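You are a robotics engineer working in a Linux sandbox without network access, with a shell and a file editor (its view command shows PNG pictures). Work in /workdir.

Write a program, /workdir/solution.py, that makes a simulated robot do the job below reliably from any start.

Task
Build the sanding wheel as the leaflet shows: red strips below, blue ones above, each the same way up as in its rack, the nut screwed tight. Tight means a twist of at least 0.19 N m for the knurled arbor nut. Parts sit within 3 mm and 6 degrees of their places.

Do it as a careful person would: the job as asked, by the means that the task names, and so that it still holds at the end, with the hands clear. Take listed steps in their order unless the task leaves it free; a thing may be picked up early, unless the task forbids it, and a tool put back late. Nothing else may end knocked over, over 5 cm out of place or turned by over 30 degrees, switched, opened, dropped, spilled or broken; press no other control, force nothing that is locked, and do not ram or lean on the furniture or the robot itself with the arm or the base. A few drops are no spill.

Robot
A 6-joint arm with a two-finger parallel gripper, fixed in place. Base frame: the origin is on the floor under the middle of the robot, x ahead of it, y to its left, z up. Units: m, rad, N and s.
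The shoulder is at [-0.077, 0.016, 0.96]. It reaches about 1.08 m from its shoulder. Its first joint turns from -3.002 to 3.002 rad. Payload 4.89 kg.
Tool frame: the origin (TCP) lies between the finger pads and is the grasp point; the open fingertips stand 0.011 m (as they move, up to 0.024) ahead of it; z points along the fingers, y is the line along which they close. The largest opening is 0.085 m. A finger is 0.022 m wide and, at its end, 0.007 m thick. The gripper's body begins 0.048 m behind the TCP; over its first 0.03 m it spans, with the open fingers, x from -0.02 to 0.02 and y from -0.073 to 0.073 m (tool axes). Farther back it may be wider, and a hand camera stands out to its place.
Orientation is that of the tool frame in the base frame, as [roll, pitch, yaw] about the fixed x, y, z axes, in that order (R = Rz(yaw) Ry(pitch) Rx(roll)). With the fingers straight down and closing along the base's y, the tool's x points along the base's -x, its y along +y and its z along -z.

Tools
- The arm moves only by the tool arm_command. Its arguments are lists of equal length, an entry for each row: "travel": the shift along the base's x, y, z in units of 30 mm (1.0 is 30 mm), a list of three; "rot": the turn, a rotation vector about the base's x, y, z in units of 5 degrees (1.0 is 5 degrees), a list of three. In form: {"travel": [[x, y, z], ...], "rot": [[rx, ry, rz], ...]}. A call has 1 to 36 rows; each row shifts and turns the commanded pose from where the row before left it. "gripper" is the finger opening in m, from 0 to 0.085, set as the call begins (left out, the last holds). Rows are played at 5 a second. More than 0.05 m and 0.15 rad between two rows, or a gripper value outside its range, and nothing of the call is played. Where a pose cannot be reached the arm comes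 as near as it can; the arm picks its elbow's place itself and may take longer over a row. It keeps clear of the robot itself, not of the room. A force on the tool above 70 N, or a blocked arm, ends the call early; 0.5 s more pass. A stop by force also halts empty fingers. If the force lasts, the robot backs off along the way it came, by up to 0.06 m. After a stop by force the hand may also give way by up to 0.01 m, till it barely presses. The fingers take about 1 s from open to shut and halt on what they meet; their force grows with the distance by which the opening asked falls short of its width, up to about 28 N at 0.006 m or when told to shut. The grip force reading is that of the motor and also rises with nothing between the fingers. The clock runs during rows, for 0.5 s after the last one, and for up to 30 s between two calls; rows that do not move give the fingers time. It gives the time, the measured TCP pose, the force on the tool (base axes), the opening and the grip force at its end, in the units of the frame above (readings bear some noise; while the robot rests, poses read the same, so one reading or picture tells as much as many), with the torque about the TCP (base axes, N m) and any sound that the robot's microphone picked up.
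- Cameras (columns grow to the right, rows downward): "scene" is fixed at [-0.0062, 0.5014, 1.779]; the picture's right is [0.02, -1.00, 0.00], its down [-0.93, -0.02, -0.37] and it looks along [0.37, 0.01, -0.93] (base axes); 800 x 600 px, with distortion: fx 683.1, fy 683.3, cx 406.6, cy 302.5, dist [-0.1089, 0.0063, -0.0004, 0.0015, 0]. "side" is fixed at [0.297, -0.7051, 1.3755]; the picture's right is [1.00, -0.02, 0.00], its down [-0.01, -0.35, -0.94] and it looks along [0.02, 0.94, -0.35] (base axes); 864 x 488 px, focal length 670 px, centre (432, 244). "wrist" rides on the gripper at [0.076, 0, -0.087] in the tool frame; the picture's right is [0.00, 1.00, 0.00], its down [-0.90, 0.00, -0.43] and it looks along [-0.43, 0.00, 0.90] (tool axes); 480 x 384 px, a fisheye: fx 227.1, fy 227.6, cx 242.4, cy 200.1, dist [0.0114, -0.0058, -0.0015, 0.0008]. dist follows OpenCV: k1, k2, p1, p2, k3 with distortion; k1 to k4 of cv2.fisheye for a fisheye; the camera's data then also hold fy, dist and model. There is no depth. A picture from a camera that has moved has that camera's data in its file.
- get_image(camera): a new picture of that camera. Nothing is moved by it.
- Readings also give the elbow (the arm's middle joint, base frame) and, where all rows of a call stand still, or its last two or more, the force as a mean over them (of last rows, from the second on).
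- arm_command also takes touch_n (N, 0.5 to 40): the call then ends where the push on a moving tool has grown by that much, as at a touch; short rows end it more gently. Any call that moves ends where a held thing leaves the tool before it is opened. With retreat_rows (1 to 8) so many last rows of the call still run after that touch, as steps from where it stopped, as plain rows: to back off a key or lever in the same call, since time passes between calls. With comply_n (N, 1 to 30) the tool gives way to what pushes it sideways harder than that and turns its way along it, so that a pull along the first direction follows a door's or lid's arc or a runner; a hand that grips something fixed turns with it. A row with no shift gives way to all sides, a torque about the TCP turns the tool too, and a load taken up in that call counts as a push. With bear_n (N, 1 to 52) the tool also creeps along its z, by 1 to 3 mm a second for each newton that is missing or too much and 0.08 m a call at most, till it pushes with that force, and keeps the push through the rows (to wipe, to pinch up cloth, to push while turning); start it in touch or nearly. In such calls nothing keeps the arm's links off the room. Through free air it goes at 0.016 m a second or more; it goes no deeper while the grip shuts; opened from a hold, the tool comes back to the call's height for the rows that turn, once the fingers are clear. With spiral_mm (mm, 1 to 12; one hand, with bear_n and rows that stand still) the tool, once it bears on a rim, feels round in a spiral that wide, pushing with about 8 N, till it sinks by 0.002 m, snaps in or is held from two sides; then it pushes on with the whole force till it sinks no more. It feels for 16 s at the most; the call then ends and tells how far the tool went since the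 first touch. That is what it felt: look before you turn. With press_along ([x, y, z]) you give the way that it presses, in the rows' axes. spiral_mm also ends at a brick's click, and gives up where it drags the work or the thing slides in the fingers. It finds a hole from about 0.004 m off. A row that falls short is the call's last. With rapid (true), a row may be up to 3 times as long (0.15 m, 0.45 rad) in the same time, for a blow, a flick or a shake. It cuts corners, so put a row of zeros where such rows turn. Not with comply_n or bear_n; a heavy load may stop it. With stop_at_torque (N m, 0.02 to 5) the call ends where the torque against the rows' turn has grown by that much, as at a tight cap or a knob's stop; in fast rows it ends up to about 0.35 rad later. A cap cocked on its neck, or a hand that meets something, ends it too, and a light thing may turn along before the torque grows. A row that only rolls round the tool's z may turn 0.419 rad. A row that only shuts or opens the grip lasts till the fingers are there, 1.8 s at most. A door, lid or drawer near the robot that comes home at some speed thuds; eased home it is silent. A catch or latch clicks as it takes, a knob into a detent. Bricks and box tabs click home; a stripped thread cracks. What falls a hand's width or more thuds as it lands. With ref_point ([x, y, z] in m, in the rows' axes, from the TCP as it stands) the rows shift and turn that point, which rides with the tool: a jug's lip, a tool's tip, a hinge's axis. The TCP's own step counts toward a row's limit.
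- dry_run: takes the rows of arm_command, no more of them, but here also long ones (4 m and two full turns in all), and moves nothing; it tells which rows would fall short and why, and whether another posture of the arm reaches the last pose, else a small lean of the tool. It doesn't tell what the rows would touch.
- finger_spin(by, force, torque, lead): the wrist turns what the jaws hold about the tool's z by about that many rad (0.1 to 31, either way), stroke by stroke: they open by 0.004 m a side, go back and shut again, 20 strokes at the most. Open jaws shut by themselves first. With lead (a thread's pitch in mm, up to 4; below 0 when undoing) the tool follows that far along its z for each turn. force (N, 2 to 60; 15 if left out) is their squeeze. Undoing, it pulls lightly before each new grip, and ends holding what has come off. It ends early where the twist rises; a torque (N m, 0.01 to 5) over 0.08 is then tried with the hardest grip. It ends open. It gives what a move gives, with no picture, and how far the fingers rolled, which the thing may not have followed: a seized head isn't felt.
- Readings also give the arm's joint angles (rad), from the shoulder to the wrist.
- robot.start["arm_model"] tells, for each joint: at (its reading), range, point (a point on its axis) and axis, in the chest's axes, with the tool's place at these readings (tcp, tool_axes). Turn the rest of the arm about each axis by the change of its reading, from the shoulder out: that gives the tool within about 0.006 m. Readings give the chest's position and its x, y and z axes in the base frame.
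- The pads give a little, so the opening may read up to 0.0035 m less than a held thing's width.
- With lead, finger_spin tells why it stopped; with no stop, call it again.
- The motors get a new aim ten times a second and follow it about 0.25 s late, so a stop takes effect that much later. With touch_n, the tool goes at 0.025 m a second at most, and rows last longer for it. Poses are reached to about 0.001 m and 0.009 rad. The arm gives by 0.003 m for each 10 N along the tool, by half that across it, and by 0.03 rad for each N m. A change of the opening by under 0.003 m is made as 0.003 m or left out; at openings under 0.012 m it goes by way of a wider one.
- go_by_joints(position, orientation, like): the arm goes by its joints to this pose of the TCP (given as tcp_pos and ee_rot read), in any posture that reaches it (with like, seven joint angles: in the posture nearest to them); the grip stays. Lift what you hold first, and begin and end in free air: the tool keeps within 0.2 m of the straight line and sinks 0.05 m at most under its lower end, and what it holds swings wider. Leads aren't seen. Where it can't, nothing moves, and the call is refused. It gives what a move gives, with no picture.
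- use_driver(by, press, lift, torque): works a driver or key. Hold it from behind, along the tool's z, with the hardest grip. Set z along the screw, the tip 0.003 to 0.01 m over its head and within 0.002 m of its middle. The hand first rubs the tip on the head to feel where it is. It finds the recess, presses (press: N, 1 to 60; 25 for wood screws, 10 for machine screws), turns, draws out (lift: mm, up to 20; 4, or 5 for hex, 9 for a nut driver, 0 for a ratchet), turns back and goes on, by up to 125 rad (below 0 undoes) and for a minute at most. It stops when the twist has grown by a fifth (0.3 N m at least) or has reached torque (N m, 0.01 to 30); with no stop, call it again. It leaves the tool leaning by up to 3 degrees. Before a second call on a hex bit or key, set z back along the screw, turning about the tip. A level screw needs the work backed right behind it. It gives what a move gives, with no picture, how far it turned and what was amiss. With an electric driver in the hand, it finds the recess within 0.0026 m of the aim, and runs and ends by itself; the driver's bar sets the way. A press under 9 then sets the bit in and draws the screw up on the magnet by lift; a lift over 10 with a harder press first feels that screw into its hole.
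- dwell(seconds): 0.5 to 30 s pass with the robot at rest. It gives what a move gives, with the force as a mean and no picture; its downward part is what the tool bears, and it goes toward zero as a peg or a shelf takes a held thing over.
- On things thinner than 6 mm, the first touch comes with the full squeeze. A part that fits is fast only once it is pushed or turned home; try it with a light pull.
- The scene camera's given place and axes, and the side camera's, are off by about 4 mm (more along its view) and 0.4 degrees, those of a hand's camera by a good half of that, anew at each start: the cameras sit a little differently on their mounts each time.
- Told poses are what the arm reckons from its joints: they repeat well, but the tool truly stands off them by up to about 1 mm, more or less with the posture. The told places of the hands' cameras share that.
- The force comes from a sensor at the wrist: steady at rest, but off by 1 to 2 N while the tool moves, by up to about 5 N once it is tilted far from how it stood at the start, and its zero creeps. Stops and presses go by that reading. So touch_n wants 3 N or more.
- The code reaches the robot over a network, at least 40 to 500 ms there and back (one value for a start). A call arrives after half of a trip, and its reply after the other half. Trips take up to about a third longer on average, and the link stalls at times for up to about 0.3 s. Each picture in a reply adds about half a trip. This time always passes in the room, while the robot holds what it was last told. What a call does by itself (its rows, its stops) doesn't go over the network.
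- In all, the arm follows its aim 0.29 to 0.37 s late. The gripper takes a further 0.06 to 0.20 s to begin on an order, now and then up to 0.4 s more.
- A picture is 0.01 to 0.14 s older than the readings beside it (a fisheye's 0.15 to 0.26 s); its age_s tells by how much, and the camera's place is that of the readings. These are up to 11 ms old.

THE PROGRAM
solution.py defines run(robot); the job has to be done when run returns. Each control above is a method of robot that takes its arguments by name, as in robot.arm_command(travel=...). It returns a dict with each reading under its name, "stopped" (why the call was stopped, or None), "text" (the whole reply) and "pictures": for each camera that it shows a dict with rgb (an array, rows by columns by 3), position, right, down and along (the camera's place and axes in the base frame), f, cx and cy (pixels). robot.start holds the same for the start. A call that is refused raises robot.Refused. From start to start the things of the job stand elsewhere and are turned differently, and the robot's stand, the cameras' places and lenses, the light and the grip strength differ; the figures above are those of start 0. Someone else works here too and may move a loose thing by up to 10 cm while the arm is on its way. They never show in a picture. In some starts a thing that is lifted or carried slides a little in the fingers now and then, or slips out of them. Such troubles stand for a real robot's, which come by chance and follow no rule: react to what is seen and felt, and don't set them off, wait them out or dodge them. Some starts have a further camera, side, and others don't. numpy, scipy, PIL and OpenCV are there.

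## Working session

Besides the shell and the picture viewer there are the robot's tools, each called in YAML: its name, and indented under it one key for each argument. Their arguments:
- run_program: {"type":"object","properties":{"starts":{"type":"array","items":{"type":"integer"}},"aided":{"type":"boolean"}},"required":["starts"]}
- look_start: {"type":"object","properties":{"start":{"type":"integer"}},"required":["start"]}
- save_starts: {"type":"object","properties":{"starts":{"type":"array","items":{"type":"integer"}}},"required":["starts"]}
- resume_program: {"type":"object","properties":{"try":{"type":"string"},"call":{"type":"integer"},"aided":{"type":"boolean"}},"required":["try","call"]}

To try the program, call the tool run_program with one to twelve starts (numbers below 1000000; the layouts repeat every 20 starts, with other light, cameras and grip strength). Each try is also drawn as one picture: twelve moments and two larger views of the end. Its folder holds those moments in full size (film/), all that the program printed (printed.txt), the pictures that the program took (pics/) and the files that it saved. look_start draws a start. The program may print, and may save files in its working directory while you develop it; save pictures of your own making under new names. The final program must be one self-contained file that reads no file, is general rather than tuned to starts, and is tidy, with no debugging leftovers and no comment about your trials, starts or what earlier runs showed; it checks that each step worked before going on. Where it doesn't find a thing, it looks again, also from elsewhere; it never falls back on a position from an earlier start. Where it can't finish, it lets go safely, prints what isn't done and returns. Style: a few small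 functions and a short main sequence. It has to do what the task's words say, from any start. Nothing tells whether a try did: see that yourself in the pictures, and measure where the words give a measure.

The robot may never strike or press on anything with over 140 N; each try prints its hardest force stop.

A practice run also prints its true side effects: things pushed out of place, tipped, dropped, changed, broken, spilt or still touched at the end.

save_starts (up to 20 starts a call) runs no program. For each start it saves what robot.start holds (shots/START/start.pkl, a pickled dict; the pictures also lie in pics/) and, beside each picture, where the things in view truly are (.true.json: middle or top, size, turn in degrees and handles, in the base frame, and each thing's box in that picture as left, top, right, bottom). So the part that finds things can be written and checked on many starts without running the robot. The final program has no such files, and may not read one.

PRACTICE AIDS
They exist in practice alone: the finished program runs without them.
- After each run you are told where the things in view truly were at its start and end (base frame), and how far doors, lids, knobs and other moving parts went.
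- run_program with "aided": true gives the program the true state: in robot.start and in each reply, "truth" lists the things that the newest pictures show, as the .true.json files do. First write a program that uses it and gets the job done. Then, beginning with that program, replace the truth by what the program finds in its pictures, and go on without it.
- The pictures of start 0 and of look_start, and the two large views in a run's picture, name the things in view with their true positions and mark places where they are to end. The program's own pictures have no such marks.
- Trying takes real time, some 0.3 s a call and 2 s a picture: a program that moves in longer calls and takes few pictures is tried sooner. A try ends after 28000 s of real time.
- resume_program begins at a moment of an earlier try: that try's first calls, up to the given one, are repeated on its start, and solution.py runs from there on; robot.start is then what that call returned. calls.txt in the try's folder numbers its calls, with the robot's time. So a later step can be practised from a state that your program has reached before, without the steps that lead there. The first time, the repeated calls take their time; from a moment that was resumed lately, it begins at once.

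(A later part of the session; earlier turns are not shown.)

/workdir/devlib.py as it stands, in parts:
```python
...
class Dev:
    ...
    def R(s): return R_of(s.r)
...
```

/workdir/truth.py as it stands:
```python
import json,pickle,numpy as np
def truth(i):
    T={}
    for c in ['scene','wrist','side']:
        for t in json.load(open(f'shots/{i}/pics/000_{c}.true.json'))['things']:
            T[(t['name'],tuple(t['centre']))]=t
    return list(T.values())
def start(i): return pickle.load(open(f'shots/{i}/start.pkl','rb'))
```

View /workdir/v/a.png

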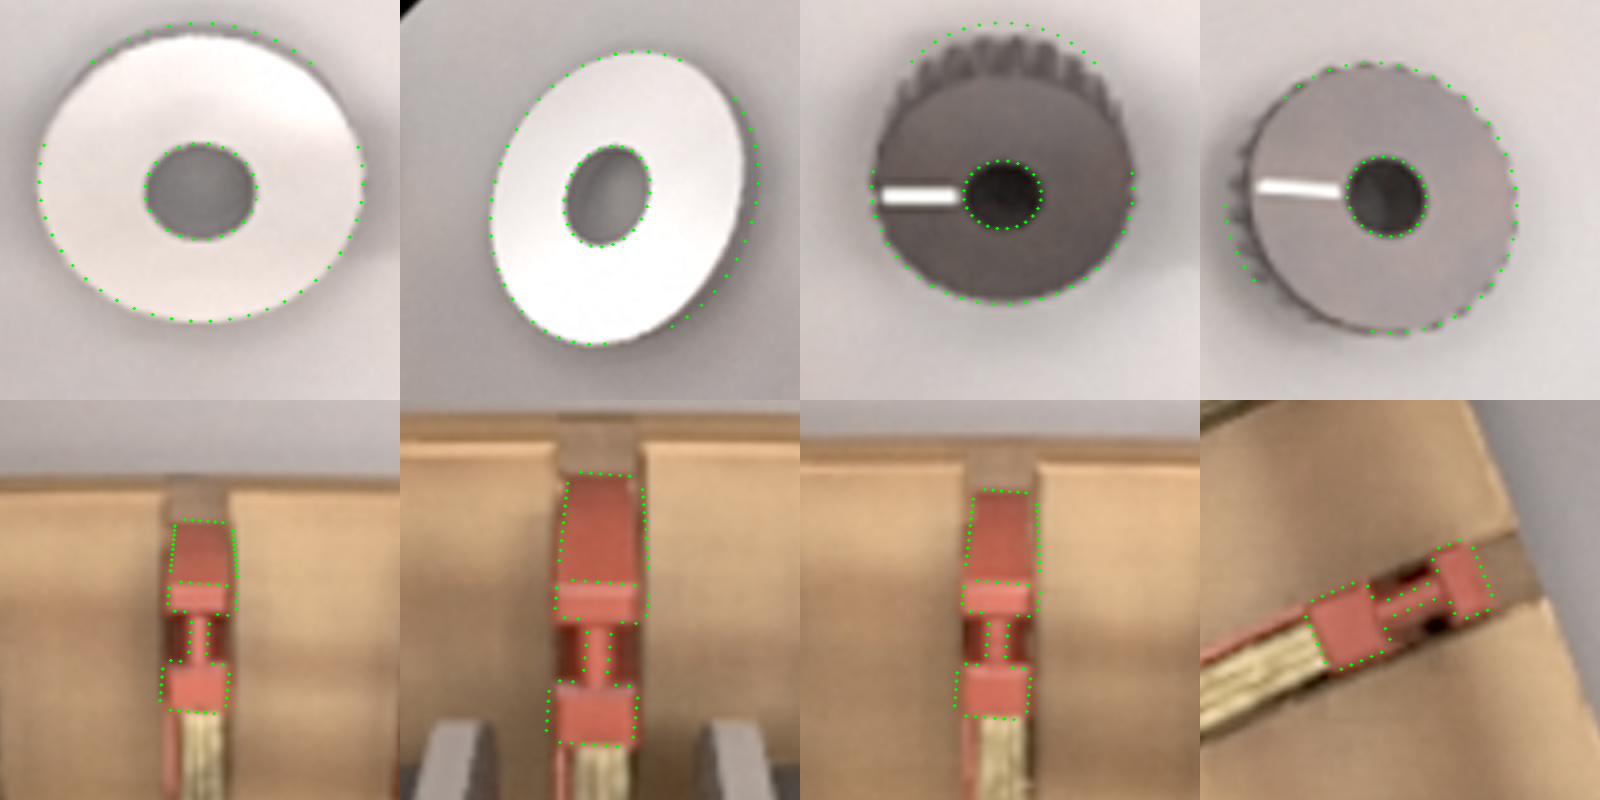

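```bash
cd /workdir; mkdir -p src; cat > src/a_core.py <<'E'
"""Builds the sanding wheel: disc, hub, six red strips, disc, hub, six blue strips, disc, nut.

Poses are 4 x 4 matrices in the base frame. A part's frame lies in its top face, z up.
"""
import itertools

import cv2
import numpy as np
from scipy import ndimage
from scipy.spatial.transform import Rotation

MM, DEG = 1e-3, np.pi / 180

# Sizes of the kit.
TABLE = 0.740
COLLAR, HEX_TOP, STUD_TOP = 0.8105, 0.902, 0.927
RADIUS = {"disc": 28 * MM, "hub": 28 * MM, "nut": 17.5 * MM}
HEIGHT = {"disc": 8 * MM, "hub": 36 * MM, "nut": 18.5 * MM}
POCKET = (17.55 * MM, 22.3 * MM)
STRIP_LENGTH = {"red": 50 * MM, "blue": 36 * MM}
STRIP_HEIGHT, STRIP_WIDTH, HEAD = 35 * MM, 8 * MM, 4 * MM
RACK_TOP, RACK_PITCH = 0.781, 38 * MM


class Trouble(Exception):
    """A step did not work."""


# ---------------------------------------------------------------- geometry

def pose(position=(0, 0, 0), turn=(0, 0, 0)):
    T = np.eye(4)
    T[:3, :3] = Rotation.from_rotvec(turn).as_matrix()
    T[:3, 3] = position
    return T


def flat(x, y, z, yaw=0.0):
    return pose((x, y, z), (0, 0, yaw))


def downward(position, heading, tilt=0.0):
    """Tool pose with the camera's side toward heading; tilt leans the hand away from there."""
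    return flat(*position, heading) @ pose(turn=(np.pi, 0, 0)) @ pose(turn=(0, tilt, 0))


def inv(T):
    return np.linalg.inv(T)


def apply(T, points):
    return np.asarray(points) @ T[:3, :3].T + T[:3, 3]


def yaw_of(T):
    return np.arctan2(T[1, 0], T[0, 0])


def turn_between(A, B):
    return Rotation.from_matrix(B[:3, :3] @ A[:3, :3].T).as_rotvec()


def wrap(angle, period=2 * np.pi):
    return (angle + period / 2) % period - period / 2


def unit(angle):
    return np.array([np.cos(angle), np.sin(angle), 0.0])


def apart(A, B):
    return np.hypot(*(A[:2, 3] - B[:2, 3]))


# ---------------------------------------------------------------- pictures

def camera_pose(data):
    u, _, vt = np.linalg.svd(np.column_stack([data["right"], data["down"], data["along"]]))
    T = pose(data["position"])
    T[:3, :3] = u @ vt
    return T


class Picture:
    def __init__(self, data, correction=np.eye(4)):
        self.data = data
        self.rgb = data["rgb"].astype(np.float32)
        self.camera = camera_pose(data) @ correction
        self.layers = {}

    def project(self, points, camera=None):
        x, y, z = np.moveaxis(apply(inv(self.camera if camera is None else camera), points), -1, 0)
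        data, k = self.data, self.data.get("dist", np.zeros(5))
        if data.get("model") == "fisheye":
            r = np.hypot(x, y) + 1e-12
            t = np.arctan2(r, z)
            s = t * np.polyval([k[3], k[2], k[1], k[0], 1], t * t) / r
            a, b, seen = x * s, y * s, t < 60 * DEG
        else:
            x, y = x / np.maximum(z, MM), y / np.maximum(z, MM)
            r2 = x * x + y * y
            s = np.polyval([k[4], k[1], k[0], 1], r2)
            a = x * s + 2 * k[2] * x * y + k[3] * (r2 + 2 * x * x)
            b = y * s + k[2] * (r2 + 2 * y * y) + 2 * k[3] * x * y
            seen = r2 < 1.2
        pixels = np.stack([data["f"] * a + data["cx"], data.get("fy", data["f"]) * b + data["cy"]], -1)
        return np.where(seen[..., None], pixels, -1000.0)

    def layer(self, name):
        """The picture as a map of one quality, with channels last."""
        if name not in self.layers:
            r, g, b = np.moveaxis(self.rgb, -1, 0)
            value = {"rgb": lambda: self.rgb,
                     "log": lambda: 60 * np.log(self.rgb.mean(2) + 12),
                     "red": lambda: 250 * (r - g) / (r + g + 30),
                     "blue": lambda: 200 * (b - r) / (b + r + 30)}[name]()
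            self.layers[name] = np.ascontiguousarray(np.atleast_3d(value), np.float32)
        return self.layers[name]

    def sample(self, name, pixels):
        u, v = np.moveaxis(pixels.astype(np.float32), -1, 0)
        return np.atleast_3d(cv2.remap(self.layer(name), u, v, cv2.INTER_CUBIC, borderValue=(np.nan,) * 3))


# ---------------------------------------------------------------- outlines of the parts
# An outline is a list of (layer, edges); each row of edges is a point and the edge's direction.

def line(a, b, count):
    a, b = np.array(a, float) * MM, np.array(b, float) * MM
    t = 0.1 + 0.8 * (np.arange(count)[:, None] + 0.5) / count
    return np.hstack([a + t * (b - a), np.tile((b - a) / np.linalg.norm(b - a), (count, 1))])


def arc(radius, z, count, first=0.0, last=2 * np.pi):
    t = first + (np.arange(count) + 0.5) / count * (last - first)
    c, s = np.cos(t), np.sin(t)
    return np.column_stack([radius * MM * c, radius * MM * s, 0 * t + z * MM, -s, c, 0 * t])


def moved(T, edges):
    return np.hstack([apply(T, edges[:, :3]), edges[:, 3:] @ T[:3, :3].T])


def around(edges, count):
    return np.vstack([moved(flat(0, 0, 0, 2 * np.pi * k / count), edges) for k in range(count)])


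def unhidden(edges, eye, radius, low, high):
    """The edges that an upright cylinder on the z axis (sizes in mm) does not hide from the eye."""
    rays = eye - edges[:, :3]
    z = np.linspace(low, high, 40)[:, None] * MM
    t = (z - edges[:, 2]) / rays[:, 2]
    inside = np.hypot(edges[:, 0] + t * rays[:, 0], edges[:, 1] + t * rays[:, 1]) < radius * MM
    return edges[~(inside & (t > 0)).any(0)]


def facing(edges, eye):
    """How far the eye stands outside the upright wall under each edge (anticlockwise edges)."""
    return ((eye - edges[:, :3])[:, :2] * edges[:, [4, 3]] * [1, -1]).sum(1)


def arbor_outline(eye):
    """The arbor's frame lies on the table, x along the lugs of its block."""
    collar, top = (COLLAR - TABLE) / MM, (HEX_TOP - TABLE) / MM
    block, rim = around(line((31.8, -31.8, 42), (31.8, 31.8, 42), 14), 4), arc(22.8, collar, 48)
    lugs = around(np.vstack([line((53.7, -11.8, 7), (53.7, 11.8, 7), 6), line((53.7, 11.8, 7), (32, 11.8, 7), 6),
                             line((32, -11.8, 7), (53.7, -11.8, 7), 6)]), 2)
    low = np.vstack([block[facing(block, eye) < 5 * MM], unhidden(lugs, eye, 35, 8, 42)])
    low = np.vstack([unhidden(low, eye, 24.5, 43, collar), rim[facing(rim, eye) < 8 * MM]])
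    low = unhidden(unhidden(low, eye, 11, collar, top), eye, 7.5, top, 187)
    if np.hypot(*eye[:2]) < 30 * MM:
        return [("rgb", low)]
    foot = around(line((8, -4.6, collar), (8, 4.6, collar), 4), 6)
    front = facing(foot, eye)[::4] > 0
    corners = around(line((8, 4.6, collar), (8, 4.6, top), 16), 6)[np.repeat(front != np.roll(front, -1), 16)]
    tip = arc(4, (STUD_TOP - TABLE) / MM, 16)
    return [("rgb", np.vstack([low, foot[facing(foot, eye) > 10 * MM], corners, tip]))]


def disc_outline(eye):
    top, bottom = arc(27.9, 0, 60), arc(27.9, -8, 60)
    return [("rgb", np.vstack([top[facing(top, eye) < 10 * MM], bottom[facing(top, eye) > 50 * MM], arc(9.5, 0, 30)]))]


def nut_outline(eye):
    top = arc(17.4, 0, 48)
    return [("log", np.vstack([top[facing(top, eye) < 10 * MM], arc(5.15, 0, 20)]))]


def pocket_edges():
    a, b = POCKET[0] / MM, POCKET[1] / MM
    return np.vstack([line((a, -5.3, 0), (a, -2.5, 0), 2), line((a, 2.5, 0), (a, 5.3, 0), 2),
                      line((a, 5.3, 0), (b, 5.3, 0), 3), line((b, -5.3, 0), (a, -5.3, 0), 3),
                      line((b, 5.3, 0), (b, 2.6, 0), 2), line((b, -2.6, 0), (b, -5.3, 0), 2),
                      line((b, 2.6, 0), (27.8, 2.6, 0), 3), line((27.8, -2.6, 0), (b, -2.6, 0), 3)])


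def hub_outline(eye):
    """The hub's x axis runs through a slot and a flat of its bore."""
    rim = around(arc(27.85, 0, 10, 0.16, np.pi / 3 - 0.16), 6)
    bore = around(line((9.1, -4.5, 0), (9.1, 4.5, 0), 4), 6)
    return [("log", np.vstack([rim[facing(rim, eye) < 5 * MM], around(pocket_edges(), 6), bore]))]


def strip_outline(colour):
    """A strip's frame lies on top of the end of its head, x toward the flap."""
    def outline(eye):
        body = [line((0, -4, -35), (0, 4, -35), 8), line((18.3, -3, 0), (18.3, 3, 0), 6)]
        shade = [line((0, -4, 0), (0, 4, 0), 6)]
        for y in (-4, 4):
            body += [line((0, y, -35), (0, y, 0), 10), line((0, y, 0), (4, y, 0), 2), line((11, y, 0), (18, y, 0), 4)]
            shade += [line((x, y, 0), (x, y * 0.4, 0), 3) for x in (4.1, 11.1)]
        return [(colour, np.vstack(body)), ("log", np.vstack(shade))]
    return outline


OUTLINE = {"disc": disc_outline, "hub": hub_outline, "nut": nut_outline}


# ---------------------------------------------------------------- fitting outlines to pictures

def find_edges(picture, layer, edges, reach):
    """For each edge: the nearest strong step across it in the picture, its normal and a weight."""
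    pixels = picture.project(edges[:, :3])
    along = picture.project(edges[:, :3] + edges[:, 3:] * 0.1 * MM) - pixels
    along /= np.linalg.norm(along, axis=1, keepdims=True) + 1e-9
    normal = along[:, ::-1] * [-1, 1]
    s = np.arange(-reach - 1, reach + 1.01, 0.25)
    across = pixels[:, None] + s[:, None] * normal[:, None]
    profile = sum(picture.sample(layer, across + k * along[:, None]) for k in (-0.7, 0, 0.7)) / 3
    step, s = np.nan_to_num(np.linalg.norm(profile[:, 4:] - profile[:, :-4], axis=2)), s[2:-2]
    before, here, after = step[:, :-4], step[:, 2:-2], step[:, 4:]
    peak = (here >= step[:, 1:-3]) & (here >= step[:, 3:-1]) & (here > before) & (here > after)
    best = np.argmax(peak * here * np.exp(-0.5 * (s[2:-2] / reach) ** 2), axis=1)
    a, b, c, peak = (v[np.arange(len(best)), best] for v in (before, here, after, peak))
    shift = s[best + 2] + 0.25 * np.clip((a - c) / np.minimum(a - 2 * b + c, -1e-6), -2, 2)
    return pixels + shift[:, None] * normal, normal, peak * np.clip((b - 2) / 16, 0, 1)


def fit(pictures, outline, T, spread, reaches=(5, 3, 2, 1.5), camera_spread=(0,) * 6):
    """Moves the pose T till the outline lies on the pictures' edges.

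    spread: how far T may be off, along (mm) and about (degrees) its axes; camera_spread likewise
    for the camera. Returns the pose, the share of the outline that was seen, and the camera's shift.
    """
    scale = np.r_[spread, camera_spread] * np.tile([MM] * 3 + [DEG] * 3, 2)
    free, x = np.flatnonzero(scale), np.zeros(12)
    cameras = [picture.camera for picture in pictures]

    def poses(x):
        v = x * scale
        return T @ pose(v[:3], v[3:6]), pose(v[6:9], v[9:])

    def misses(x):
        part, shift = poses(x)
        return np.concatenate([((p.project(apply(part, e[:, :3]), c @ shift) - found) * normal).sum(1)
                               for p, c, e, found, normal, _ in marks])

    for reach in reaches:
        (part, shift), marks = poses(x), []
        for picture, camera in zip(pictures, cameras):
            picture.camera = camera @ shift
            for layer, edges in outline(apply(inv(part), picture.camera[:3, 3])):
                if len(edges):
                    marks.append((picture, camera, edges) + find_edges(picture, layer, moved(part, edges), reach))
        strength = np.concatenate([mark[-1] for mark in marks])
        slope = np.column_stack([(misses(x + 1e-3 * np.eye(12)[i]) - misses(x)) / 1e-3 for i in free])
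        slope[np.abs(slope).max(1) > 1e4] = 0
        miss = misses(x)
        for _ in range(8):
            weight = strength / (1 + (miss / (reach / 4)) ** 2) / 0.6 ** 2
            change = -np.linalg.solve(slope.T * weight @ slope + np.eye(len(free)), slope.T * weight @ miss + x[free])
            x[free] += change
            miss = miss + slope @ change
    part, shift = poses(x)
    return part, float(np.mean((strength > 0.2) & (np.abs(miss) < 0.7))), shift


def best_of(pictures, outline, guesses, spread, reaches=(4, 2.5, 1.5)):
    return max((fit(pictures, outline, T, spread, reaches)[:2] for T in guesses), key=lambda result: result[1])
E
cat > src/b_arm.py <<'E'


# ---------------------------------------------------------------- the arm

def fingertip(width):
    """How far the fingertips stand ahead of the TCP at this opening."""
    return 0.011 + 0.935 * (np.sqrt(0.0571 ** 2 - (width / 2 - 0.0049) ** 2) - 0.043)


class Arm:
    """The arm takes its aim in steps of 1 mm and half a degree."""

    def __init__(self, robot):
        self.robot, self.reply = robot, robot.start
        tool = pose(self.reply["tcp_pos"])
        tool[:3, :3] = Rotation.from_matrix(np.transpose(self.reply["arm_model"]["tool_axes"])).as_matrix()
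        self.mount = inv(tool) @ camera_pose(self.reply["pictures"]["wrist"])
        self.correction = np.eye(4)

    @property
    def tool(self):
        T = pose(self.reply["tcp_pos"])
        T[:3, :3] = Rotation.from_euler("xyz", self.reply["ee_rot"]).as_matrix()
        return T

    @property
    def width(self):
        return self.reply["width"]

    @property
    def force(self):
        return np.array(self.reply.get("mean force", self.reply["ft_force"]))

    def look(self, camera="wrist"):
        data = self.robot.get_image(camera=camera)["pictures"][camera]
        picture = Picture(data, self.correction if camera == "wrist" else np.eye(4))
        picture.tool = camera_pose(data) @ inv(self.mount) if camera == "wrist" else self.tool
        return picture

    def play(self, rows, rest=2, **options):
        """Plays rows of (shift, turn); tells whether they ran to their end."""
        rows = np.vstack([np.reshape(rows, (-1, 6)), np.zeros((rest, 6))])
        for first in range(0, len(rows), 36):
            part = rows[first:first + 36]
            self.reply = self.robot.arm_command(travel=(part[:, :3] / 0.03).tolist(),
                                                rot=(part[:, 3:] / (5 * DEG)).tolist(), **options)
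            if self.reply["stopped"] or "out of reach" in self.reply["text"]:
                return False
        return True

    def shift(self, offset, turn=(0, 0, 0), step=0.03, **options):
        count = int(max(1, np.ceil(np.linalg.norm(offset) / step), np.ceil(np.linalg.norm(turn) / 0.14)))
        return self.play([np.r_[offset, turn] / count] * count, **options)

    def go(self, target, **options):
        offset, turn = target[:3, 3] - self.tool[:3, 3], turn_between(self.tool, target)
        return self.shift(np.round(offset / MM) * MM, np.round(turn / (DEG / 2)) * DEG / 2, **options)

    def grip(self, width):
        self.play([], rest=3, gripper=width)
        return self.width
E
cat > dev.py <<'E'


# ---- dev
import pickle, time
LOG=[]
def show(arm,tag=''):
    r=arm.reply; print(tag,'t',r['t'],r['tcp_pos'],r['ee_rot'],'F',np.round(arm.force,1),'M',r['moment'],'w',r['width'],r['finger_force'],r['stopped'] or '',{k:v for k,v in r.items() if k not in KNOWN})
KNOWN={'stopped', 'text', 't', 'tcp_pos', 'ee_rot', 'ft_force', 'mean force', 'moment', 'width', 'finger_force', 'joint angles', 'elbow', "joints allow a turn about the tool's z of", 'chest position', 'chest axes', 'truth', 'pictures'}
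def pp(T): return str(np.round(T[:3,3]/MM,2))+str(np.round(Rotation.from_matrix(T[:3,:3]).as_euler('xyz',degrees=True),2))
def snap(arm,tag,cam='wrist'):
    p=arm.look(cam); LOG.append((tag,p.data,p.camera,p.tool)); pickle.dump(LOG,open('log.pkl','wb')); return p
E
cat > exp.py <<'E'
def run(robot):
    arm=Arm(robot); h0=225*DEG
    A=flat(.4448,.5013,TABLE,-45*DEG); ax=A[:2,3]
    arm.go(downward([.35,.45,1.05],h0)); arm.go(downward([*ax,1.0],h0))
    V=[]
    for h,z in ((105,0.945),(165,.945),(225,.945),(285,.945),(345,.945),(300,1.02)):
        arm.go(downward([*ax,z],h*DEG)); V.append(snap(arm,f'arb{h}'))
    A,q,c=fit(V,arbor_outline,A,(5,5,0,0,0,3),(8,5,3,2,1.5,1.5),(2,2,3,.3,.3,.3)); arm.correction=c
    print('arbor',pp(A),q,pp(c)); ax=A[:2,3]
    def up(z=1.0): arm.shift([0,0,z-arm.tool[2,3]])
    def ring(kind,xy,h,tilt,seat,hp,twist=False):
        top=TABLE+HEIGHT[kind]
        arm.go(downward([*xy,1.0],h)); arm.go(downward([*(np.array(xy)-0.05*unit(h)[:2]),top+0.05],h),gripper=0.072)
        p=snap(arm,kind+'_look')
        P,q=best_of([p],OUTLINE[kind],[flat(*xy,top,a*DEG) for a in (range(0,60,10) if kind=='hub' else [0])],(5,5,0,0,0,8*(kind=='hub')))
        print(kind,pp(P),q)
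        w=2*RADIUS[kind]; low=TABLE+0.0012 if kind=='disc' else top-0.016
        corner=np.array([-0.011*(tilt>0),0,fingertip(w)])
        G=downward([0,0,0],h,tilt); G[:3,3]=np.r_[P[:2,3],low]-(0.003 if kind=='disc' else .006)*(tilt>0)*unit(h)-G[:3,:3]@corner
        arm.go(pose([0,0,0.04])@G); arm.go(G,step=0.01,touch_n=8); show(arm,'at')
        arm.grip(0); show(arm,'grip'); p=snap(arm,kind+'_grip'); I=inv(arm.tool)@P
        arm.shift([0,0,0.04]); show(arm,'lift'); p=snap(arm,kind+'_lift')
        Q,q,_=fit([p],OUTLINE[kind],p.tool@I,(3,3,2,0,0,8*(kind=='hub'))); print('in hand',pp(I),pp(inv(p.tool)@Q),q); I=inv(p.tool)@Q
        up(1.02)
        yaw=yaw_of(Q)+hp-h
        if kind=='hub': yaw-=wrap(yaw-yaw_of(A),np.pi/3)
        W=flat(*ax,STUD_TOP+HEIGHT[kind]+0.005,yaw)@inv(I)
        arm.go(pose([0,0,1.02-W[2,3]])@W); arm.go(W); p=snap(arm,kind+'_over'); snap(arm,kind+'_over_s','side')
        Q,q,_=fit([p],OUTLINE[kind],p.tool@I,(3,3,2,0,0,8*(kind=='hub'))); print('over',pp(inv(A)@Q),q)
        show(arm,'over')
        for z in (0.905,0.89,0.86,seat-0.003):
            if z<seat-0.004: continue
            dz=z+HEIGHT[kind]-(arm.tool@I)[2,3]
            ok=arm.shift([0,0,round(dz,3)],step=0.005,touch_n=12); show(arm,f'down {(arm.tool@I)[2,3]-HEIGHT[kind]:.4f}')
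            if not ok: break
        snap(arm,kind+'_in'); snap(arm,kind+'_in_s','side')
        if twist:
            arm.shift([0,0,0.003]); c=np.r_[ax,arm.tool[2,3]]-arm.tool[:3,3]
            for s in [2]*6+[-12]+[-2]*6+[12]:
                arm.shift([0,0,0],[0,0,s*DEG],ref_point=(np.r_[ax,arm.tool[2,3]]-arm.tool[:3,3]).tolist()); show(arm,f'tw{s}')
                if abs(s)==2 and abs(arm.reply['moment'][2])>0.6: print('stop')
            snap(arm,'twisted')
        arm.grip(0.07); show(arm,'open'); snap(arm,kind+'_rel'); up(1.02)
    ring('disc',(.318,.532),300*DEG,35*DEG,COLLAR,315*DEG)
    ring('hub',(.112,.631),135*DEG,35*DEG,COLLAR+0.008,135*DEG,True)
    arm.go(downward([*(ax+0.1*unit(315*DEG)[:2]),1.02],135*DEG)); arm.go(downward([*(ax+0.1*unit(315*DEG)[:2]),0.9],135*DEG)); snap(arm,'hub_on'); up(1.02)
E
cat src/a_core.py src/b_arm.py dev.py exp.py > solution.py
```

```text
(no output)
```

run_program:
  starts: [0]

```text
start 0: the program ran to its end; ended at 116 s after 80 calls; force stops 0; side effects: none; picture: runs/007_start0/film.png
truly, at the start (base frame, m): flange disc middle [0.249, 0.616, 0.744], turned 27.0 degrees; flange disc middle [0.318, 0.532, 0.744], turned 100.0 degrees; flange disc middle [0.37, 0.449, 0.744], turned -15.0 degrees; slotted hub middle [0.112, 0.631, 0.758], turned -23.0 degrees; long sanding strip middle [0.276, 0.728, 0.763], turned 45.0 degrees; long sanding strip middle [0.303, 0.702, 0.763], turned 45.0 degrees; long sanding strip middle [0.33, 0.675, 0.763], turned 45.0 degrees; long sanding strip middle [0.356, 0.648, 0.763], turned 45.0 degrees; long sanding strip middle [0.383, 0.621, 0.763], turned 45.0 degrees; long sanding strip middle [0.41, 0.594, 0.763], turned 45.0 degrees; slotted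 hub middle [0.462, 0.24, 0.758], turned -13.0 degrees; short sanding strip middle [0.521, 0.459, 0.763], turned 43.0 degrees; short sanding strip middle [0.547, 0.431, 0.763], turned 43.0 degrees; short sanding strip middle [0.573, 0.404, 0.763], turned 43.0 degrees; short sanding strip middle [0.599, 0.376, 0.763], turned 43.0 degrees; short sanding strip middle [0.625, 0.349, 0.763], turned 43.0 degrees
truly, at the end (base frame, m): flange disc middle [0.249, 0.616, 0.744], turned 27.0 degrees; flange disc middle [0.445, 0.502, 0.814], turned 116.0 degrees; flange disc middle [0.37, 0.449, 0.744], turned -15.0 degrees; slotted hub middle [0.112, 0.631, 0.758], turned -23.0 degrees; long sanding strip middle [0.276, 0.728, 0.763], turned 45.0 degrees; long sanding strip middle [0.303, 0.702, 0.763], turned 45.0 degrees; long sanding strip middle [0.33, 0.675, 0.763], turned 45.0 degrees; long sanding strip middle [0.356, 0.648, 0.763], turned 45.0 degrees; long sanding strip middle [0.383, 0.621, 0.763], turned 45.0 degrees; long sanding strip middle [0.41, 0.594, 0.763], turned 45.0 degrees; slotted hub middle [0.462, 0.24, 0.758], turned -13.0 degrees; short sanding strip middle [0.521, 0.459, 0.763], turned 43.0 degrees; short sanding strip middle [0.547, 0.431, 0.763], turned 43.0 degrees; short sanding strip middle [0.573, 0.404, 0.763], turned 43.0 degrees; short sanding strip middle [0.599, 0.376, 0.763], turned 43.0 degrees; short sanding strip middle [0.625, 0.349, 0.763], turned 43.0 degrees
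0.0 20.4  {'out of reach, approached as far as the arm can': 'row 1 (row 1: joint 6 at its end (1 is at the shoulder); short by 0.005 m and 0.035 rad)'}
tw2 t 92.9 [0.2727, 0.5631, 1.0826] [2.834, -0.235, 1.033] F [-2.7  1.  -0.8] M [-0.12, -0.34, -0.07] w 0.0 19.9  {'out of reach, approached as far as the arm can': 'row 1 (row 1: joint 6 at its end (1 is at the shoulder); short by 0.005 m and 0.035 rad)'}
tw2 t 93.8 [0.2707, 0.5619, 1.0824] [2.834, -0.235, 1.033] F [-2.3  0.  -0.8] M [0.02, -0.3, -0.02] w 0.0 19.5  {'out of reach, approached as far as the arm can': 'row 1 (row 1: joint 6 at its end (1 is at the shoulder); short by 0.005 m and 0.035 rad)'}
tw2 t 94.8 [0.2686, 0.5598, 1.0827] [2.834, -0.234, 1.042] F [-2.1  0.5 -1.8] M [-0.05, -0.31, -0.06] w 0.0 20.4  {'out of reach, approached as far as the arm can': 'row 1 (row 1: joint 6 at its end (1 is at the shoulder); short by 0.005 m and 0.035 rad)'}
tw2 t 95.7 [0.2677, 0.5588, 1.0829] [2.833, -0.236, 1.042] F [-2.1  0.6 -2. ] M [-0.06, -0.32, -0.06] w 0.0 20.2  {'out of reach, approached as far as the arm can': 'row 1 (row 1: joint 6 at its end (1 is at the shoulder); short by 0.005 m and 0.035 rad)'}
tw2 t 96.6 [0.2666, 0.5579, 1.0835] [2.833, -0.236, 1.042] F [-1.8  0.9 -1.5] M [-0.11, -0.26, -0.07] w 0.0 19.5  {'out of reach, approached as far as the arm can': 'row 1 (row 1: joint 6 at its end (1 is at the shoulder); short by 0.005 m and 0.035 rad)'}
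tw-12 t 98.2 [0.282, 0.5936, 1.0825] [2.829, -0.234, 0.834] F [-2.3  0.4 -0.8] M [-0.06, -0.28, -0.02] w 0.0 20.3  {}
tw-2 t 99.5 [0.2848, 0.6002, 1.0823] [2.829, -0.234, 0.798] F [-2.4  0.6 -0.9] M [-0.12, -0.33, -0.05] w 0.0 20.0  {}
tw-2 t 100.8 [0.2887, 0.6056, 1.082] [2.829, -0.233, 0.764] F [-1.9  1.2 -0.5] M [-0.25, -0.27, -0.09] w 0.0 19.7  {}
tw-2 t 102.2 [0.2924, 0.6105, 1.0822] [2.829, -0.236, 0.73] F [-2.3  0.1 -0.9] M [0.05, -0.29, 0.05] w 0.0 19.7  {}
tw-2 t 103.5 [0.2964, 0.6159, 1.0822] [2.829, -0.236, 0.693] F [-2.6  0.6 -0.9] M [-0.13, -0.36, -0.01] w 0.0 19.6  {}
tw-2 t 104.8 [0.3006, 0.6203, 1.0824] [2.829, -0.236, 0.661] F [-2.5 -0.3 -0.4] M [0.05, -0.33, 0.04] w 0.0 19.3  {}
tw-2 t 106.2 [0.3047, 0.6254, 1.0825] [2.829, -0.236, 0.628] F [-2.1 -0.1 -0.6] M [-0.01, -0.26, 0.02] w 0.0 20.3  {}
tw12 t 107.7 [0.2818, 0.5934, 1.0825] [2.829, -0.236, 0.834] F [-2.1  0.8 -1. ] M [-0.11, -0.26, -0.04] w 0.0 19.8  {}
open t 110.2 [0.2816, 0.5935, 1.0818] [2.829, -0.236, 0.834] F [-2.5  0.6 -1.4] M [-0.09, -0.37, -0.04] w 0.0701 0.1  {}
```

```bash
cd /workdir; cat runs/007_start0/printed.txt | cut -c1-260
```

```text
arbor [444.79 501.28 740.  ][  0.     0.   -45.09] 0.9402985074626866 [ 1.56  0.37 -4.41][-0.4   0.16  0.03]
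disc [317.01 531.65 748.  ][0. 0. 0.] 0.9555555555555556
at t 34.5 [0.3138, 0.5361, 0.7634] [-3.14, -0.616, -1.049] F [-2.6  0.2 -0.5] M [-0.07, -0.29, 0.17] w 0.0725 0.0  {}
grip t 36.4 [0.3138, 0.5362, 0.7637] [-3.14, -0.616, -1.049] F [-2.6  0.2 -0.4] M [-0.04, -0.3, 0.19] w 0.0549 27.4  {}
lift t 38.2 [0.3134, 0.5359, 0.8033] [-3.14, -0.616, -1.049] F [-3.  -0.1 -0.4] M [-0.06, -0.35, 0.2] w 0.0549 28.1  {}
in hand [-4.55 -0.49 16.02][-148.5   -16.82  -64.85] [-4.95 -0.41 17.45][-148.5   -16.82  -64.85] 0.8222222222222222
over [ -0.41  -1.99 199.46][-0.1  -0.1  60.13] 0.9333333333333333
over t 45.0 [0.4398, 0.5047, 0.9565] [-3.14, -0.613, -0.785] F [-3.4  0.7 -1.2] M [-0.1, -0.37, 0.15] w 0.0549 27.4  {}
down 0.9056 t 47.8 [0.44, 0.5049, 0.9307] [-3.14, -0.615, -0.785] F [-3.4  0.8 -0.6] M [-0.1, -0.35, 0.14] w 0.0549 27.0  {}
down 0.8902 t 49.7 [0.4409, 0.506, 0.9153] [-3.135, -0.614, -0.789] F [0.5 3.  0.4] M [-0.05, -0.35, 0.14] w 0.0549 26.6  {}
down 0.8601 t 52.0 [0.4411, 0.5056, 0.8852] [-3.135, -0.614, -0.789] F [-0.6  2.2  0.3] M [0.08, -0.39, 0.23] w 0.0549 27.0  {}
down 0.8086 t 55.4 [0.4411, 0.5058, 0.8337] [-3.135, -0.614, -0.789] F [-1.2  2.   3.6] M [-0.08, -0.31, 0.14] w 0.0549 27.5  {}
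open t 58.0 [0.4411, 0.5059, 0.8337] [-3.135, -0.614, -0.79] F [-3.2  0.1  0.2] M [0.01, -0.31, 0.17] w 0.0704 0.0  {}
hub [112.68 629.69 776.  ][ 0.   0.  35.3] 0.6892655367231638
at t 67.3 [0.2459, 0.5793, 1.0033] [2.842, -0.23, 1.084] F [-2.6  0.4 -0.9] M [-0.04, -0.34, -0.05] w 0.0704 0.0  {'out of reach, approached as far as the arm can': 'row 1 (row 1: joint 6 at its end (1 is at the shoulder); short by 0.007 m and 0.052 rad)'}
grip t 69.6 [0.2458, 0.5801, 1.0032] [2.842, -0.23, 1.084] F [-2.2  0.3 -0.6] M [-0.01, -0.25, -0.03] w 0.0 19.8  {}
lift t 71.4 [0.2458, 0.5797, 1.0432] [2.842, -0.23, 1.084] F [-2.4  0.7 -0.4] M [-0.07, -0.28, -0.07] w 0.0 20.5  {}
in hand [ -69.75 -198.63  165.78][-169.93  -19.12   23.11] [ -69.13 -199.8   165.21][-171.5   -19.84   27.82] 0.21022727272727273
over [-301.74 -124.29   60.08][-0.42 -0.63 85.4 ] 0.2542372881355932
over t 74.8 [0.2752, 0.5645, 1.0288] [2.834, -0.235, 1.033] F [-1.9  0.5 -1. ] M [-0.07, -0.26, -0.05] w 0.0 20.4  {'out of reach, approached as far as the arm can': 'row 1 (row 1: joint 6 at its end (1 is at the shoulder); short by 0.011 m and 0.0 rad)'}
down 0.9042 t 82.2 [0.2745, 0.5643, 1.1682] [2.834, -0.234, 1.033] F [-2.2  0.1 -1. ] M [-0.03, -0.27, -0.04] w 0.0 20.2  {}
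down 0.8903 t 84.0 [0.2747, 0.5644, 1.1544] [2.834, -0.235, 1.033] F [-1.3  0.1 -1.4] M [0.01, -0.22, 0.0] w 0.0 19.9  {}
down 0.8602 t 86.3 [0.2747, 0.5641, 1.1242] [2.834, -0.234, 1.033] F [-1.7  0.9 -0.6] M [-0.11, -0.2, -0.06] w 0.0 19.2  {}
down 0.8152 t 89.2 [0.2746, 0.564, 1.0793] [2.834, -0.235, 1.033] F [-2.3  0.8 -0.6] M [-0.1, -0.29, -0.05] w 0.0 19.9  {}
tw2 t 92.0 [0.2738, 0.5638, 1.0823] [2.834, -0.235, 1.033] F [-2.5  0.4 -0.7] M [-0.04, -0.31, -0.05] w 0.0 20.4  {'out of reach, approached as far as the arm can': 'row 1 (row 1: joint 6 at its end (1 is at the shoulder); short by 0.005 m and 0.035 rad)'}
tw2 t 92.9 [0.2727, 0.5631, 1.0826] [2.834, -0.235, 1.033] F [-2.7  1.  -0.8] M [-0.12, -0.34, -0.07] w 0.0 19.9  {'out of reach, approached as far as the arm can': 'row 1 (row 1: joint 6 at its end (1 is at the shoulder); short by 0.005 m and 0.035 rad)'}
tw2 t 93.8 [0.2707, 0.5619, 1.0824] [2.834, -0.235, 1.033] F [-2.3  0.  -0.8] M [0.02, -0.3, -0.02] w 0.0 19.5  {'out of reach, approached as far as the arm can': 'row 1 (row 1: joint 6 at its end (1 is at the shoulder); short by 0.005 m and 0.035 rad)'}
tw2 t 94.8 [0.2686, 0.5598, 1.0827] [2.834, -0.234, 1.042] F [-2.1  0.5 -1.8] M [-0.05, -0.31, -0.06] w 0.0 20.4  {'out of reach, approached as far as the arm can': 'row 1 (row 1: joint 6 at its end (1 is at the shoulder); short by 0.005 m and 0.035 rad)'}
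tw2 t 95.7 [0.2677, 0.5588, 1.0829] [2.833, -0.236, 1.042] F [-2.1  0.6 -2. ] M [-0.06, -0.32, -0.06] w 0.0 20.2  {'out of reach, approached as far as the arm can': 'row 1 (row 1: joint 6 at its end (1 is at the shoulder); short by 0.005 m and 0.035 rad)'}
tw2 t 96.6 [0.2666, 0.5579, 1.0835] [2.833, -0.236, 1.042] F [-1.8  0.9 -1.5] M [-0.11, -0.26, -0.07] w 0.0 19.5  {'out of reach, approached as far as the arm can': 'row 1 (row 1: joint 6 at its end (1 is at the shoulder); short by 0.005 m and 0.035 rad)'}
tw-12 t 98.2 [0.282, 0.5936, 1.0825] [2.829, -0.234, 0.834] F [-2.3  0.4 -0.8] M [-0.06, -0.28, -0.02] w 0.0 20.3  {}
tw-2 t 99.5 [0.2848, 0.6002, 1.0823] [2.829, -0.234, 0.798] F [-2.4  0.6 -0.9] M [-0.12, -0.33, -0.05] w 0.0 20.0  {}
tw-2 t 100.8 [0.2887, 0.6056, 1.082] [2.829, -0.233, 0.764] F [-1.9  1.2 -0.5] M [-0.25, -0.27, -0.09] w 0.0 19.7  {}
tw-2 t 102.2 [0.2924, 0.6105, 1.0822] [2.829, -0.236, 0.73] F [-2.3  0.1 -0.9] M [0.05, -0.29, 0.05] w 0.0 19.7  {}
tw-2 t 103.5 [0.2964, 0.6159, 1.0822] [2.829, -0.236, 0.693] F [-2.6  0.6 -0.9] M [-0.13, -0.36, -0.01] w 0.0 19.6  {}
tw-2 t 104.8 [0.3006, 0.6203, 1.0824] [2.829, -0.236, 0.661] F [-2.5 -0.3 -0.4] M [0.05, -0.33, 0.04] w 0.0 19.3  {}
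tw-2 t 106.2 [0.3047, 0.6254, 1.0825] [2.829, -0.236, 0.628] F [-2.1 -0.1 -0.6] M [-0.01, -0.26, 0.02] w 0.0 20.3  {}
tw12 t 107.7 [0.2818, 0.5934, 1.0825] [2.829, -0.236, 0.834] F [-2.1  0.8 -1. ] M [-0.11, -0.26, -0.04] w 0.0 19.8  {}
open t 110.2 [0.2816, 0.5935, 1.0818] [2.829, -0.236, 0.834] F [-2.5  0.6 -1.4] M [-0.09, -0.37, -0.04] w 0.0701 0.1  {}
```

```bash
cd /workdir; python3 - <<'E'
s=open('src/a_core.py').read()
s=s.replace('''                     "red": lambda''','''                     "yellow": lambda: 250 * (g - b) / (g + b + 30),
                     "red": lambda''')
s=s.replace('COLLAR, HEX_TOP, STUD_TOP = 0.8105, 0.902, 0.927','COLLAR, HEX_TOP, STUD_TOP = 0.8103, 0.902, 0.927')
s=s.replace('''class Trouble(''','''LEAFLET_WIDTH, LEAFLET_LENGTH, LEAFLET_SLOPE = 0.42, 0.30, 60 * DEG


class Trouble(''').replace('38 * MM\n\n\nLEAF','38 * MM\nLEAF')
open('src/a_core.py','w').write(s)
E
cat > src/c_find.py <<'E'


# ---------------------------------------------------------------- finding things on the table

class TopView:
    """A picture laid onto level planes, on a grid round the origin of a frame."""

    def __init__(self, picture, frame, half_x, half_y, step=2 * MM):
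        self.picture, self.frame, self.step = picture, frame, step
        x, y = np.meshgrid(np.arange(-half_x, half_x, step), np.arange(-half_y, half_y, step))
        self.points = apply(frame, np.stack([x, y, 0 * x], -1))

    def at(self, layer, z):
        self.points[..., 2] = z
        return self.picture.sample(layer, self.picture.project(self.points))[..., 0]

    def correlate(self, view, samples, yaw=0.0):
        """Sums the view under samples (x, y, weight), laid at each cell in turn."""
        cells = np.round(apply(flat(0, 0, 0, yaw), samples * [1, 1, 0])[:, :2] / self.step).astype(int)
        size = np.abs(cells).max()
        kernel = np.zeros((2 * size + 1,) * 2, np.float32)
        np.add.at(kernel, (cells[:, 1] + size, cells[:, 0] + size), samples[:, 2])
        return cv2.filter2D(view, -1, kernel, borderType=cv2.BORDER_REPLICATE)

    def peaks(self, score, z, count, gap=0.02):
        """The best places as (score, pose)."""
        tops = np.argwhere(score == ndimage.maximum_filter(score, int(2 * gap / self.step) | 1))
        tops = sorted(map(tuple, tops), key=lambda cell: -score[cell])[:count]
        return [(float(score[cell]), flat(*self.points[cell][:2], z, yaw_of(self.frame))) for cell in tops]

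    def match(self, layer, parts, yaws, count=1):
        """Looks for a pattern of (height, samples) parts; its pose is given at the first height."""
        views = [self.at(layer, z) for z, _ in parts]
        views = [np.where(np.isnan(view), np.nanmedian(view), view) for view in views]
        scores = np.array([sum(self.correlate(view, samples, yaw) for view, (_, samples) in zip(views, parts))
                           for yaw in yaws])
        found = []
        for score, T in self.peaks(scores.max(0), parts[0][0], count):
            cell = np.unravel_index(np.argmin(np.linalg.norm(self.points[..., :2] - T[:2, 3], axis=2)), scores.shape[1:])
            found.append((score, T @ flat(0, 0, 0, yaws[np.argmax(scores[:, cell[0], cell[1]])])))
        return found

    def roundness(self, z, radii):
        """How well the edges at this height follow circles round each cell, up to 1."""
        gy, gx = np.nan_to_num(np.gradient(cv2.GaussianBlur(self.at("log", z), (0, 0), 0.6)))
        norm = gx * gx + gy * gy + 1.5 ** 2
        score = 0
        for radius in radii:
            t = np.linspace(0, 2 * np.pi, 96, endpoint=False)
            for field, weight in ((gx * gx - gy * gy, np.cos(2 * t)), (2 * gx * gy, np.sin(2 * t))):
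                ring = np.column_stack([radius * np.cos(t), radius * np.sin(t), weight / len(t) / len(radii)])
                score = score + self.correlate((field / norm).astype(np.float32), ring)
        return score


def patch(x0, x1, y0, y1, weight):
    """Samples over a rectangle (mm) whose weights add up to weight."""
    x, y = np.meshgrid(np.linspace(x0, x1, int(x1 - x0) // 2 + 1), np.linspace(y0, y1, int(y1 - y0) // 2 + 1))
    return np.column_stack([x.ravel() * MM, y.ravel() * MM, np.full(x.size, weight / x.size)])


def find_arbor(picture, frame):
    """The arbor's pose with y away from the robot, or None."""
    top = patch(-30, 30, -30, 30, 1)
    top = top[np.hypot(top[:, 0], top[:, 1]) > 27 * MM]
    top[:, 2] = 0.7 / len(top)
    lugs = [patch(40, 52, -10, 10, 0.15), patch(-52, -40, -10, 10, 0.15)]
    gaps = [patch(x, x + 10, y, y + 12, -0.125) for x in (-52, 42) for y in (-30, 18)]
    pattern = [(TABLE + 0.042, top), (TABLE + 0.007, np.vstack(lugs + gaps)), (COLLAR, patch(-14, 14, -14, 14, -0.5))]
    guesses = TopView(picture, frame, 0.4, 0.3).match("yellow", pattern, np.arange(-90, 90, 10) * DEG, count=3)
    guesses = [flat(*T[:2, 3], TABLE, yaw_of(T)) for _, T in guesses]
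    arbor, seen = best_of([picture], arbor_outline, guesses, (4, 4, 0, 0, 0, 6))
    return (arbor, seen) if seen > 0.5 else None


def find_rack(picture, arbor, colour):
    """The middle of the six strips, x from their heads to their flaps, or None."""
    offsets = (np.arange(6) - 2.5) * RACK_PITCH / MM
    comb = np.vstack([patch(-10, 10, y - 4, y + 4, 1 / 6) for y in offsets]
                     + [patch(-10, 10, y + 15, y + 23, -1 / 5) for y in offsets[:5]])
    view = TopView(picture, arbor, 0.45, 0.25)
    (score, rack), = view.match(colour, [(RACK_TOP - 0.01, comb)], np.arange(45, 136, 3) * DEG)
    return (rack, score) if score > 15 else None


def leaflet_outline(eye):
    """The leaflet's frame lies in the middle of its foot, y toward its back."""
    x, (y, z) = LEAFLET_WIDTH / 2 / MM, unit(LEAFLET_SLOPE)[:2] * LEAFLET_LENGTH / MM
    return [("log", np.vstack([line((-x, 0, 2), (x, 0, 2), 40), line((-x, 0, 2), (-x, y, z), 30),
                               line((x, 0, 2), (x, y, z), 30)]))]


def find_leaflet(picture, arbor):
    x = LEAFLET_WIDTH / 2 / MM
    pattern = [(TABLE, np.vstack([patch(-x, x, 2, 10, 1), patch(-x, x, -10, -2, -1)]))]
    for rise in (10, 40, 70, 100):
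        y = rise / np.tan(LEAFLET_SLOPE)
        sides = [patch(s * (x + d) - 4, s * (x + d) + 4, y - 4, y + 4, -np.sign(d) / 8) for s in (-1, 1) for d in (-6, 6)]
        pattern.append((TABLE + rise * MM, np.vstack(sides)))
    view = TopView(picture, arbor @ flat(0, 0.1, 0), 0.45, 0.25, step=3 * MM)
    (score, leaflet), = view.match("log", pattern, np.arange(-24, 25, 2) * DEG)
    leaflet, seen, _ = fit([picture], leaflet_outline, leaflet, (8, 8, 0, 0, 0, 2), (4, 3, 2))
    return (leaflet, score, seen) if score > 10 else None
E
cat > t5.py <<'E'
exec(open('src/a_core.py').read()+open('src/c_find.py').read())
from truth import *
import time,pickle
out={}
for i in range(20):
    d=start(i); p=Picture(d['pictures']['scene']); t0=time.time()
    c=p.camera[:3,3]+p.camera[:3,2]*(TABLE-p.camera[2,3])/p.camera[2,2]
    F=flat(*c,np.arctan2(c[1],c[0])-np.pi/2)
    r=find_arbor(p,F)
    if r is None: print(i,'none'); continue
    A,q=r; s=f'{i} c{np.round(apply(inv(A),c)[:2]*1e3)} A{np.round(A[:2,3]*1e3)} {yaw_of(A)/DEG:.1f} q{q:.2f}'
    out[i]=[A]
    for col in('red','blue'):
        r=find_rack(p,A,col); R=inv(A)@r[0]; s+=f' {col}{np.round(R[:2,3]*1e3)} {yaw_of(R)/DEG:.0f} s{r[1]:.0f}'
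    r=find_leaflet(p,A); R=inv(A)@r[0]; s+=f' leaf{np.round(R[:2,3]*1e3)} {yaw_of(R)/DEG:.0f} s{r[1]:.0f} {r[2]:.2f}'
    T=truth(i)
    for n in('long','short'):
        P=np.array([apply(inv(A),t['centre'])[:2] for t in T if t['name'].startswith(n)]); s+=f' {n}{np.round(P[np.argmin(np.hypot(*P.T))]*1e3)}'
    print(s,f'{time.time()-t0:.1f}s')
E
python3 t5.py
```

```text
0 c[-42. -26.] A[453. 497.] -44.2 q0.92 red[162.  12.] 87 s53 blue[180.  10.] 87 s102 leaf[26. 96.] -2 s44 0.88 long[-98.  39.] short[76. 20.] 1.5s
1 c[-75. -81.] A[555. 468.] -45.4 q1.00 red[150.  44.] 90 s40 blue[168.  42.] 87 s81 leaf[-38. 109.] -2 s47 0.87 long[-84.  42.] short[72. 51.] 1.4s
2 c[-99.  -0.] A[515. 495.] -45.0 q0.95 red[-182.   26.] 90 s54 blue[176.  22.] 87 s96 leaf[-71. 110.] -5 s63 0.99 long[-94.  46.] short[77. 40.] 1.4s
3 c[-23. -38.] A[483. 459.] -44.2 q0.84 red[166.  28.] 96 s53 blue[184.  30.] 96 s101 leaf[-37. 111.] -1 s58 0.63 long[-96.  53.] short[81. 33.] 1.3s
4 c[-37. -24.] A[443. 443.] -44.6 q0.91 red[164.  30.] 90 s52 blue[184.  30.] 90 s100 leaf[-55. 105.] 3 s65 0.88 long[-124.   31.] short[101.  33.] 1.2s
5 c[-100.   -4.] A[443. 356.] -44.7 q0.98 red[-190.   22.] 93 s54 blue[190.   0.] 78 s97 leaf[-99. 113.] 3 s65 1.00 long[-101.   46.] short[99. 32.] 1.2s
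6 c[   3. -139.] A[478. 400.] -44.9 q0.97 red[152. -18.] 78 s47 blue[170. -24.] 78 s97 leaf[ 31. 108.] -0 s67 1.00 long[-110.    6.] short[85.  5.] 1.2s
7 c[ -85. -101.] A[446. 436.] -45.6 q0.91 red[172. -16.] 99 s50 blue[192. -14.] 99 s96 leaf[ -1. 122.] -0 s52 0.71 long[-119.   34.] short[101. -24.] 1.4s
8 c[-37. -23.] A[512. 572.] -44.9 q0.94 red[168. -22.] 90 s51 blue[186. -24.] 90 s96 leaf[ 34. 111.] 2 s60 0.92 long[-100.   50.] short[ 93. -13.] 1.3s
9 c[-127.  -55.] A[519. 507.] -45.0 q0.98 red[-206.   24.] 96 s53 blue[186. -14.] 84 s94 leaf[ 26. 113.] -4 s61 0.70 long[-113.   42.] short[93. -3.] 1.4s
10 c[ -85. -101.] A[548. 538.] -45.2 q0.96 red[168.  58.] 93 s44 blue[186.  56.] 90 s88 leaf[ -1. 121.] -0 s52 0.70 long[-105.   29.] short[93. 66.] 1.5s
11 c[-87. -16.] A[408. 468.] -44.0 q0.92 red[-172.  -10.] 84 s52 blue[186.  32.] 90 s90 leaf[-46. 109.] 4 s57 0.70 long[-79.  -3.] short[93. 38.] 1.5s
12 c[  57. -127.] A[367. 494.] -45.3 q0.95 red[178.  34.] 90 s48 blue[196.  34.] 90 s95 leaf[-130.  110.] -2 s67 1.00 long[-73.  24.] short[103.  54.] 1.4s
13 c[  5. -52.] A[371. 495.] -44.8 q0.92 red[166.  32.] 90 s50 blue[184.  30.] 90 s97 leaf[-19.  96.] -2 s61 1.00 long[-92.  49.] short[88. 48.] 1.4s
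14 c[-56. -81.] A[481. 539.] -45.1 q0.96 red[-160.  -32.] 72 s48 blue[176.  28.] 90 s94 leaf[-25. 110.] 1 s64 1.00 long[-66. -48.] short[84. 35.] 1.5s
15 c[-53. -54.] A[456. 579.] -44.9 q0.97 red[168.  32.] 90 s52 blue[186.  32.] 90 s103 leaf[87. 96.] -1 s52 0.69 long[-103.   23.] short[87. 29.] 1.5s
16 c[-41. -43.] A[486. 603.] -44.6 q0.90 red[154.  42.] 87 s54 blue[172.  40.] 87 s103 leaf[-101.  113.] -1 s58 0.70 long[-74.  60.] short[70. 52.] 1.5s
17 c[-55. -47.] A[454. 503.] -44.6 q0.95 red[174.  32.] 84 s53 blue[194.  30.] 84 s100 leaf[ 85. 110.] 2 s59 0.68 long[-117.   27.] short[93. 39.] 1.3s
18 c[-28. -94.] A[627.  84.] -89.9 q0.99 red[168.  32.] 90 s39 blue[186.  32.] 90 s81 leaf[ 27. 121.] -1 s60 0.54 long[-128.    9.] short[84. 33.] 1.5s
19 c[-65.  17.] A[443. 505.] -45.1 q0.96 red[-304.   12.] 78 s50 blue[176.  20.] 96 s97 leaf[-45.  99.] 3 s57 0.70 long[-131.    5.] short[83. 19.] 1.6s
```

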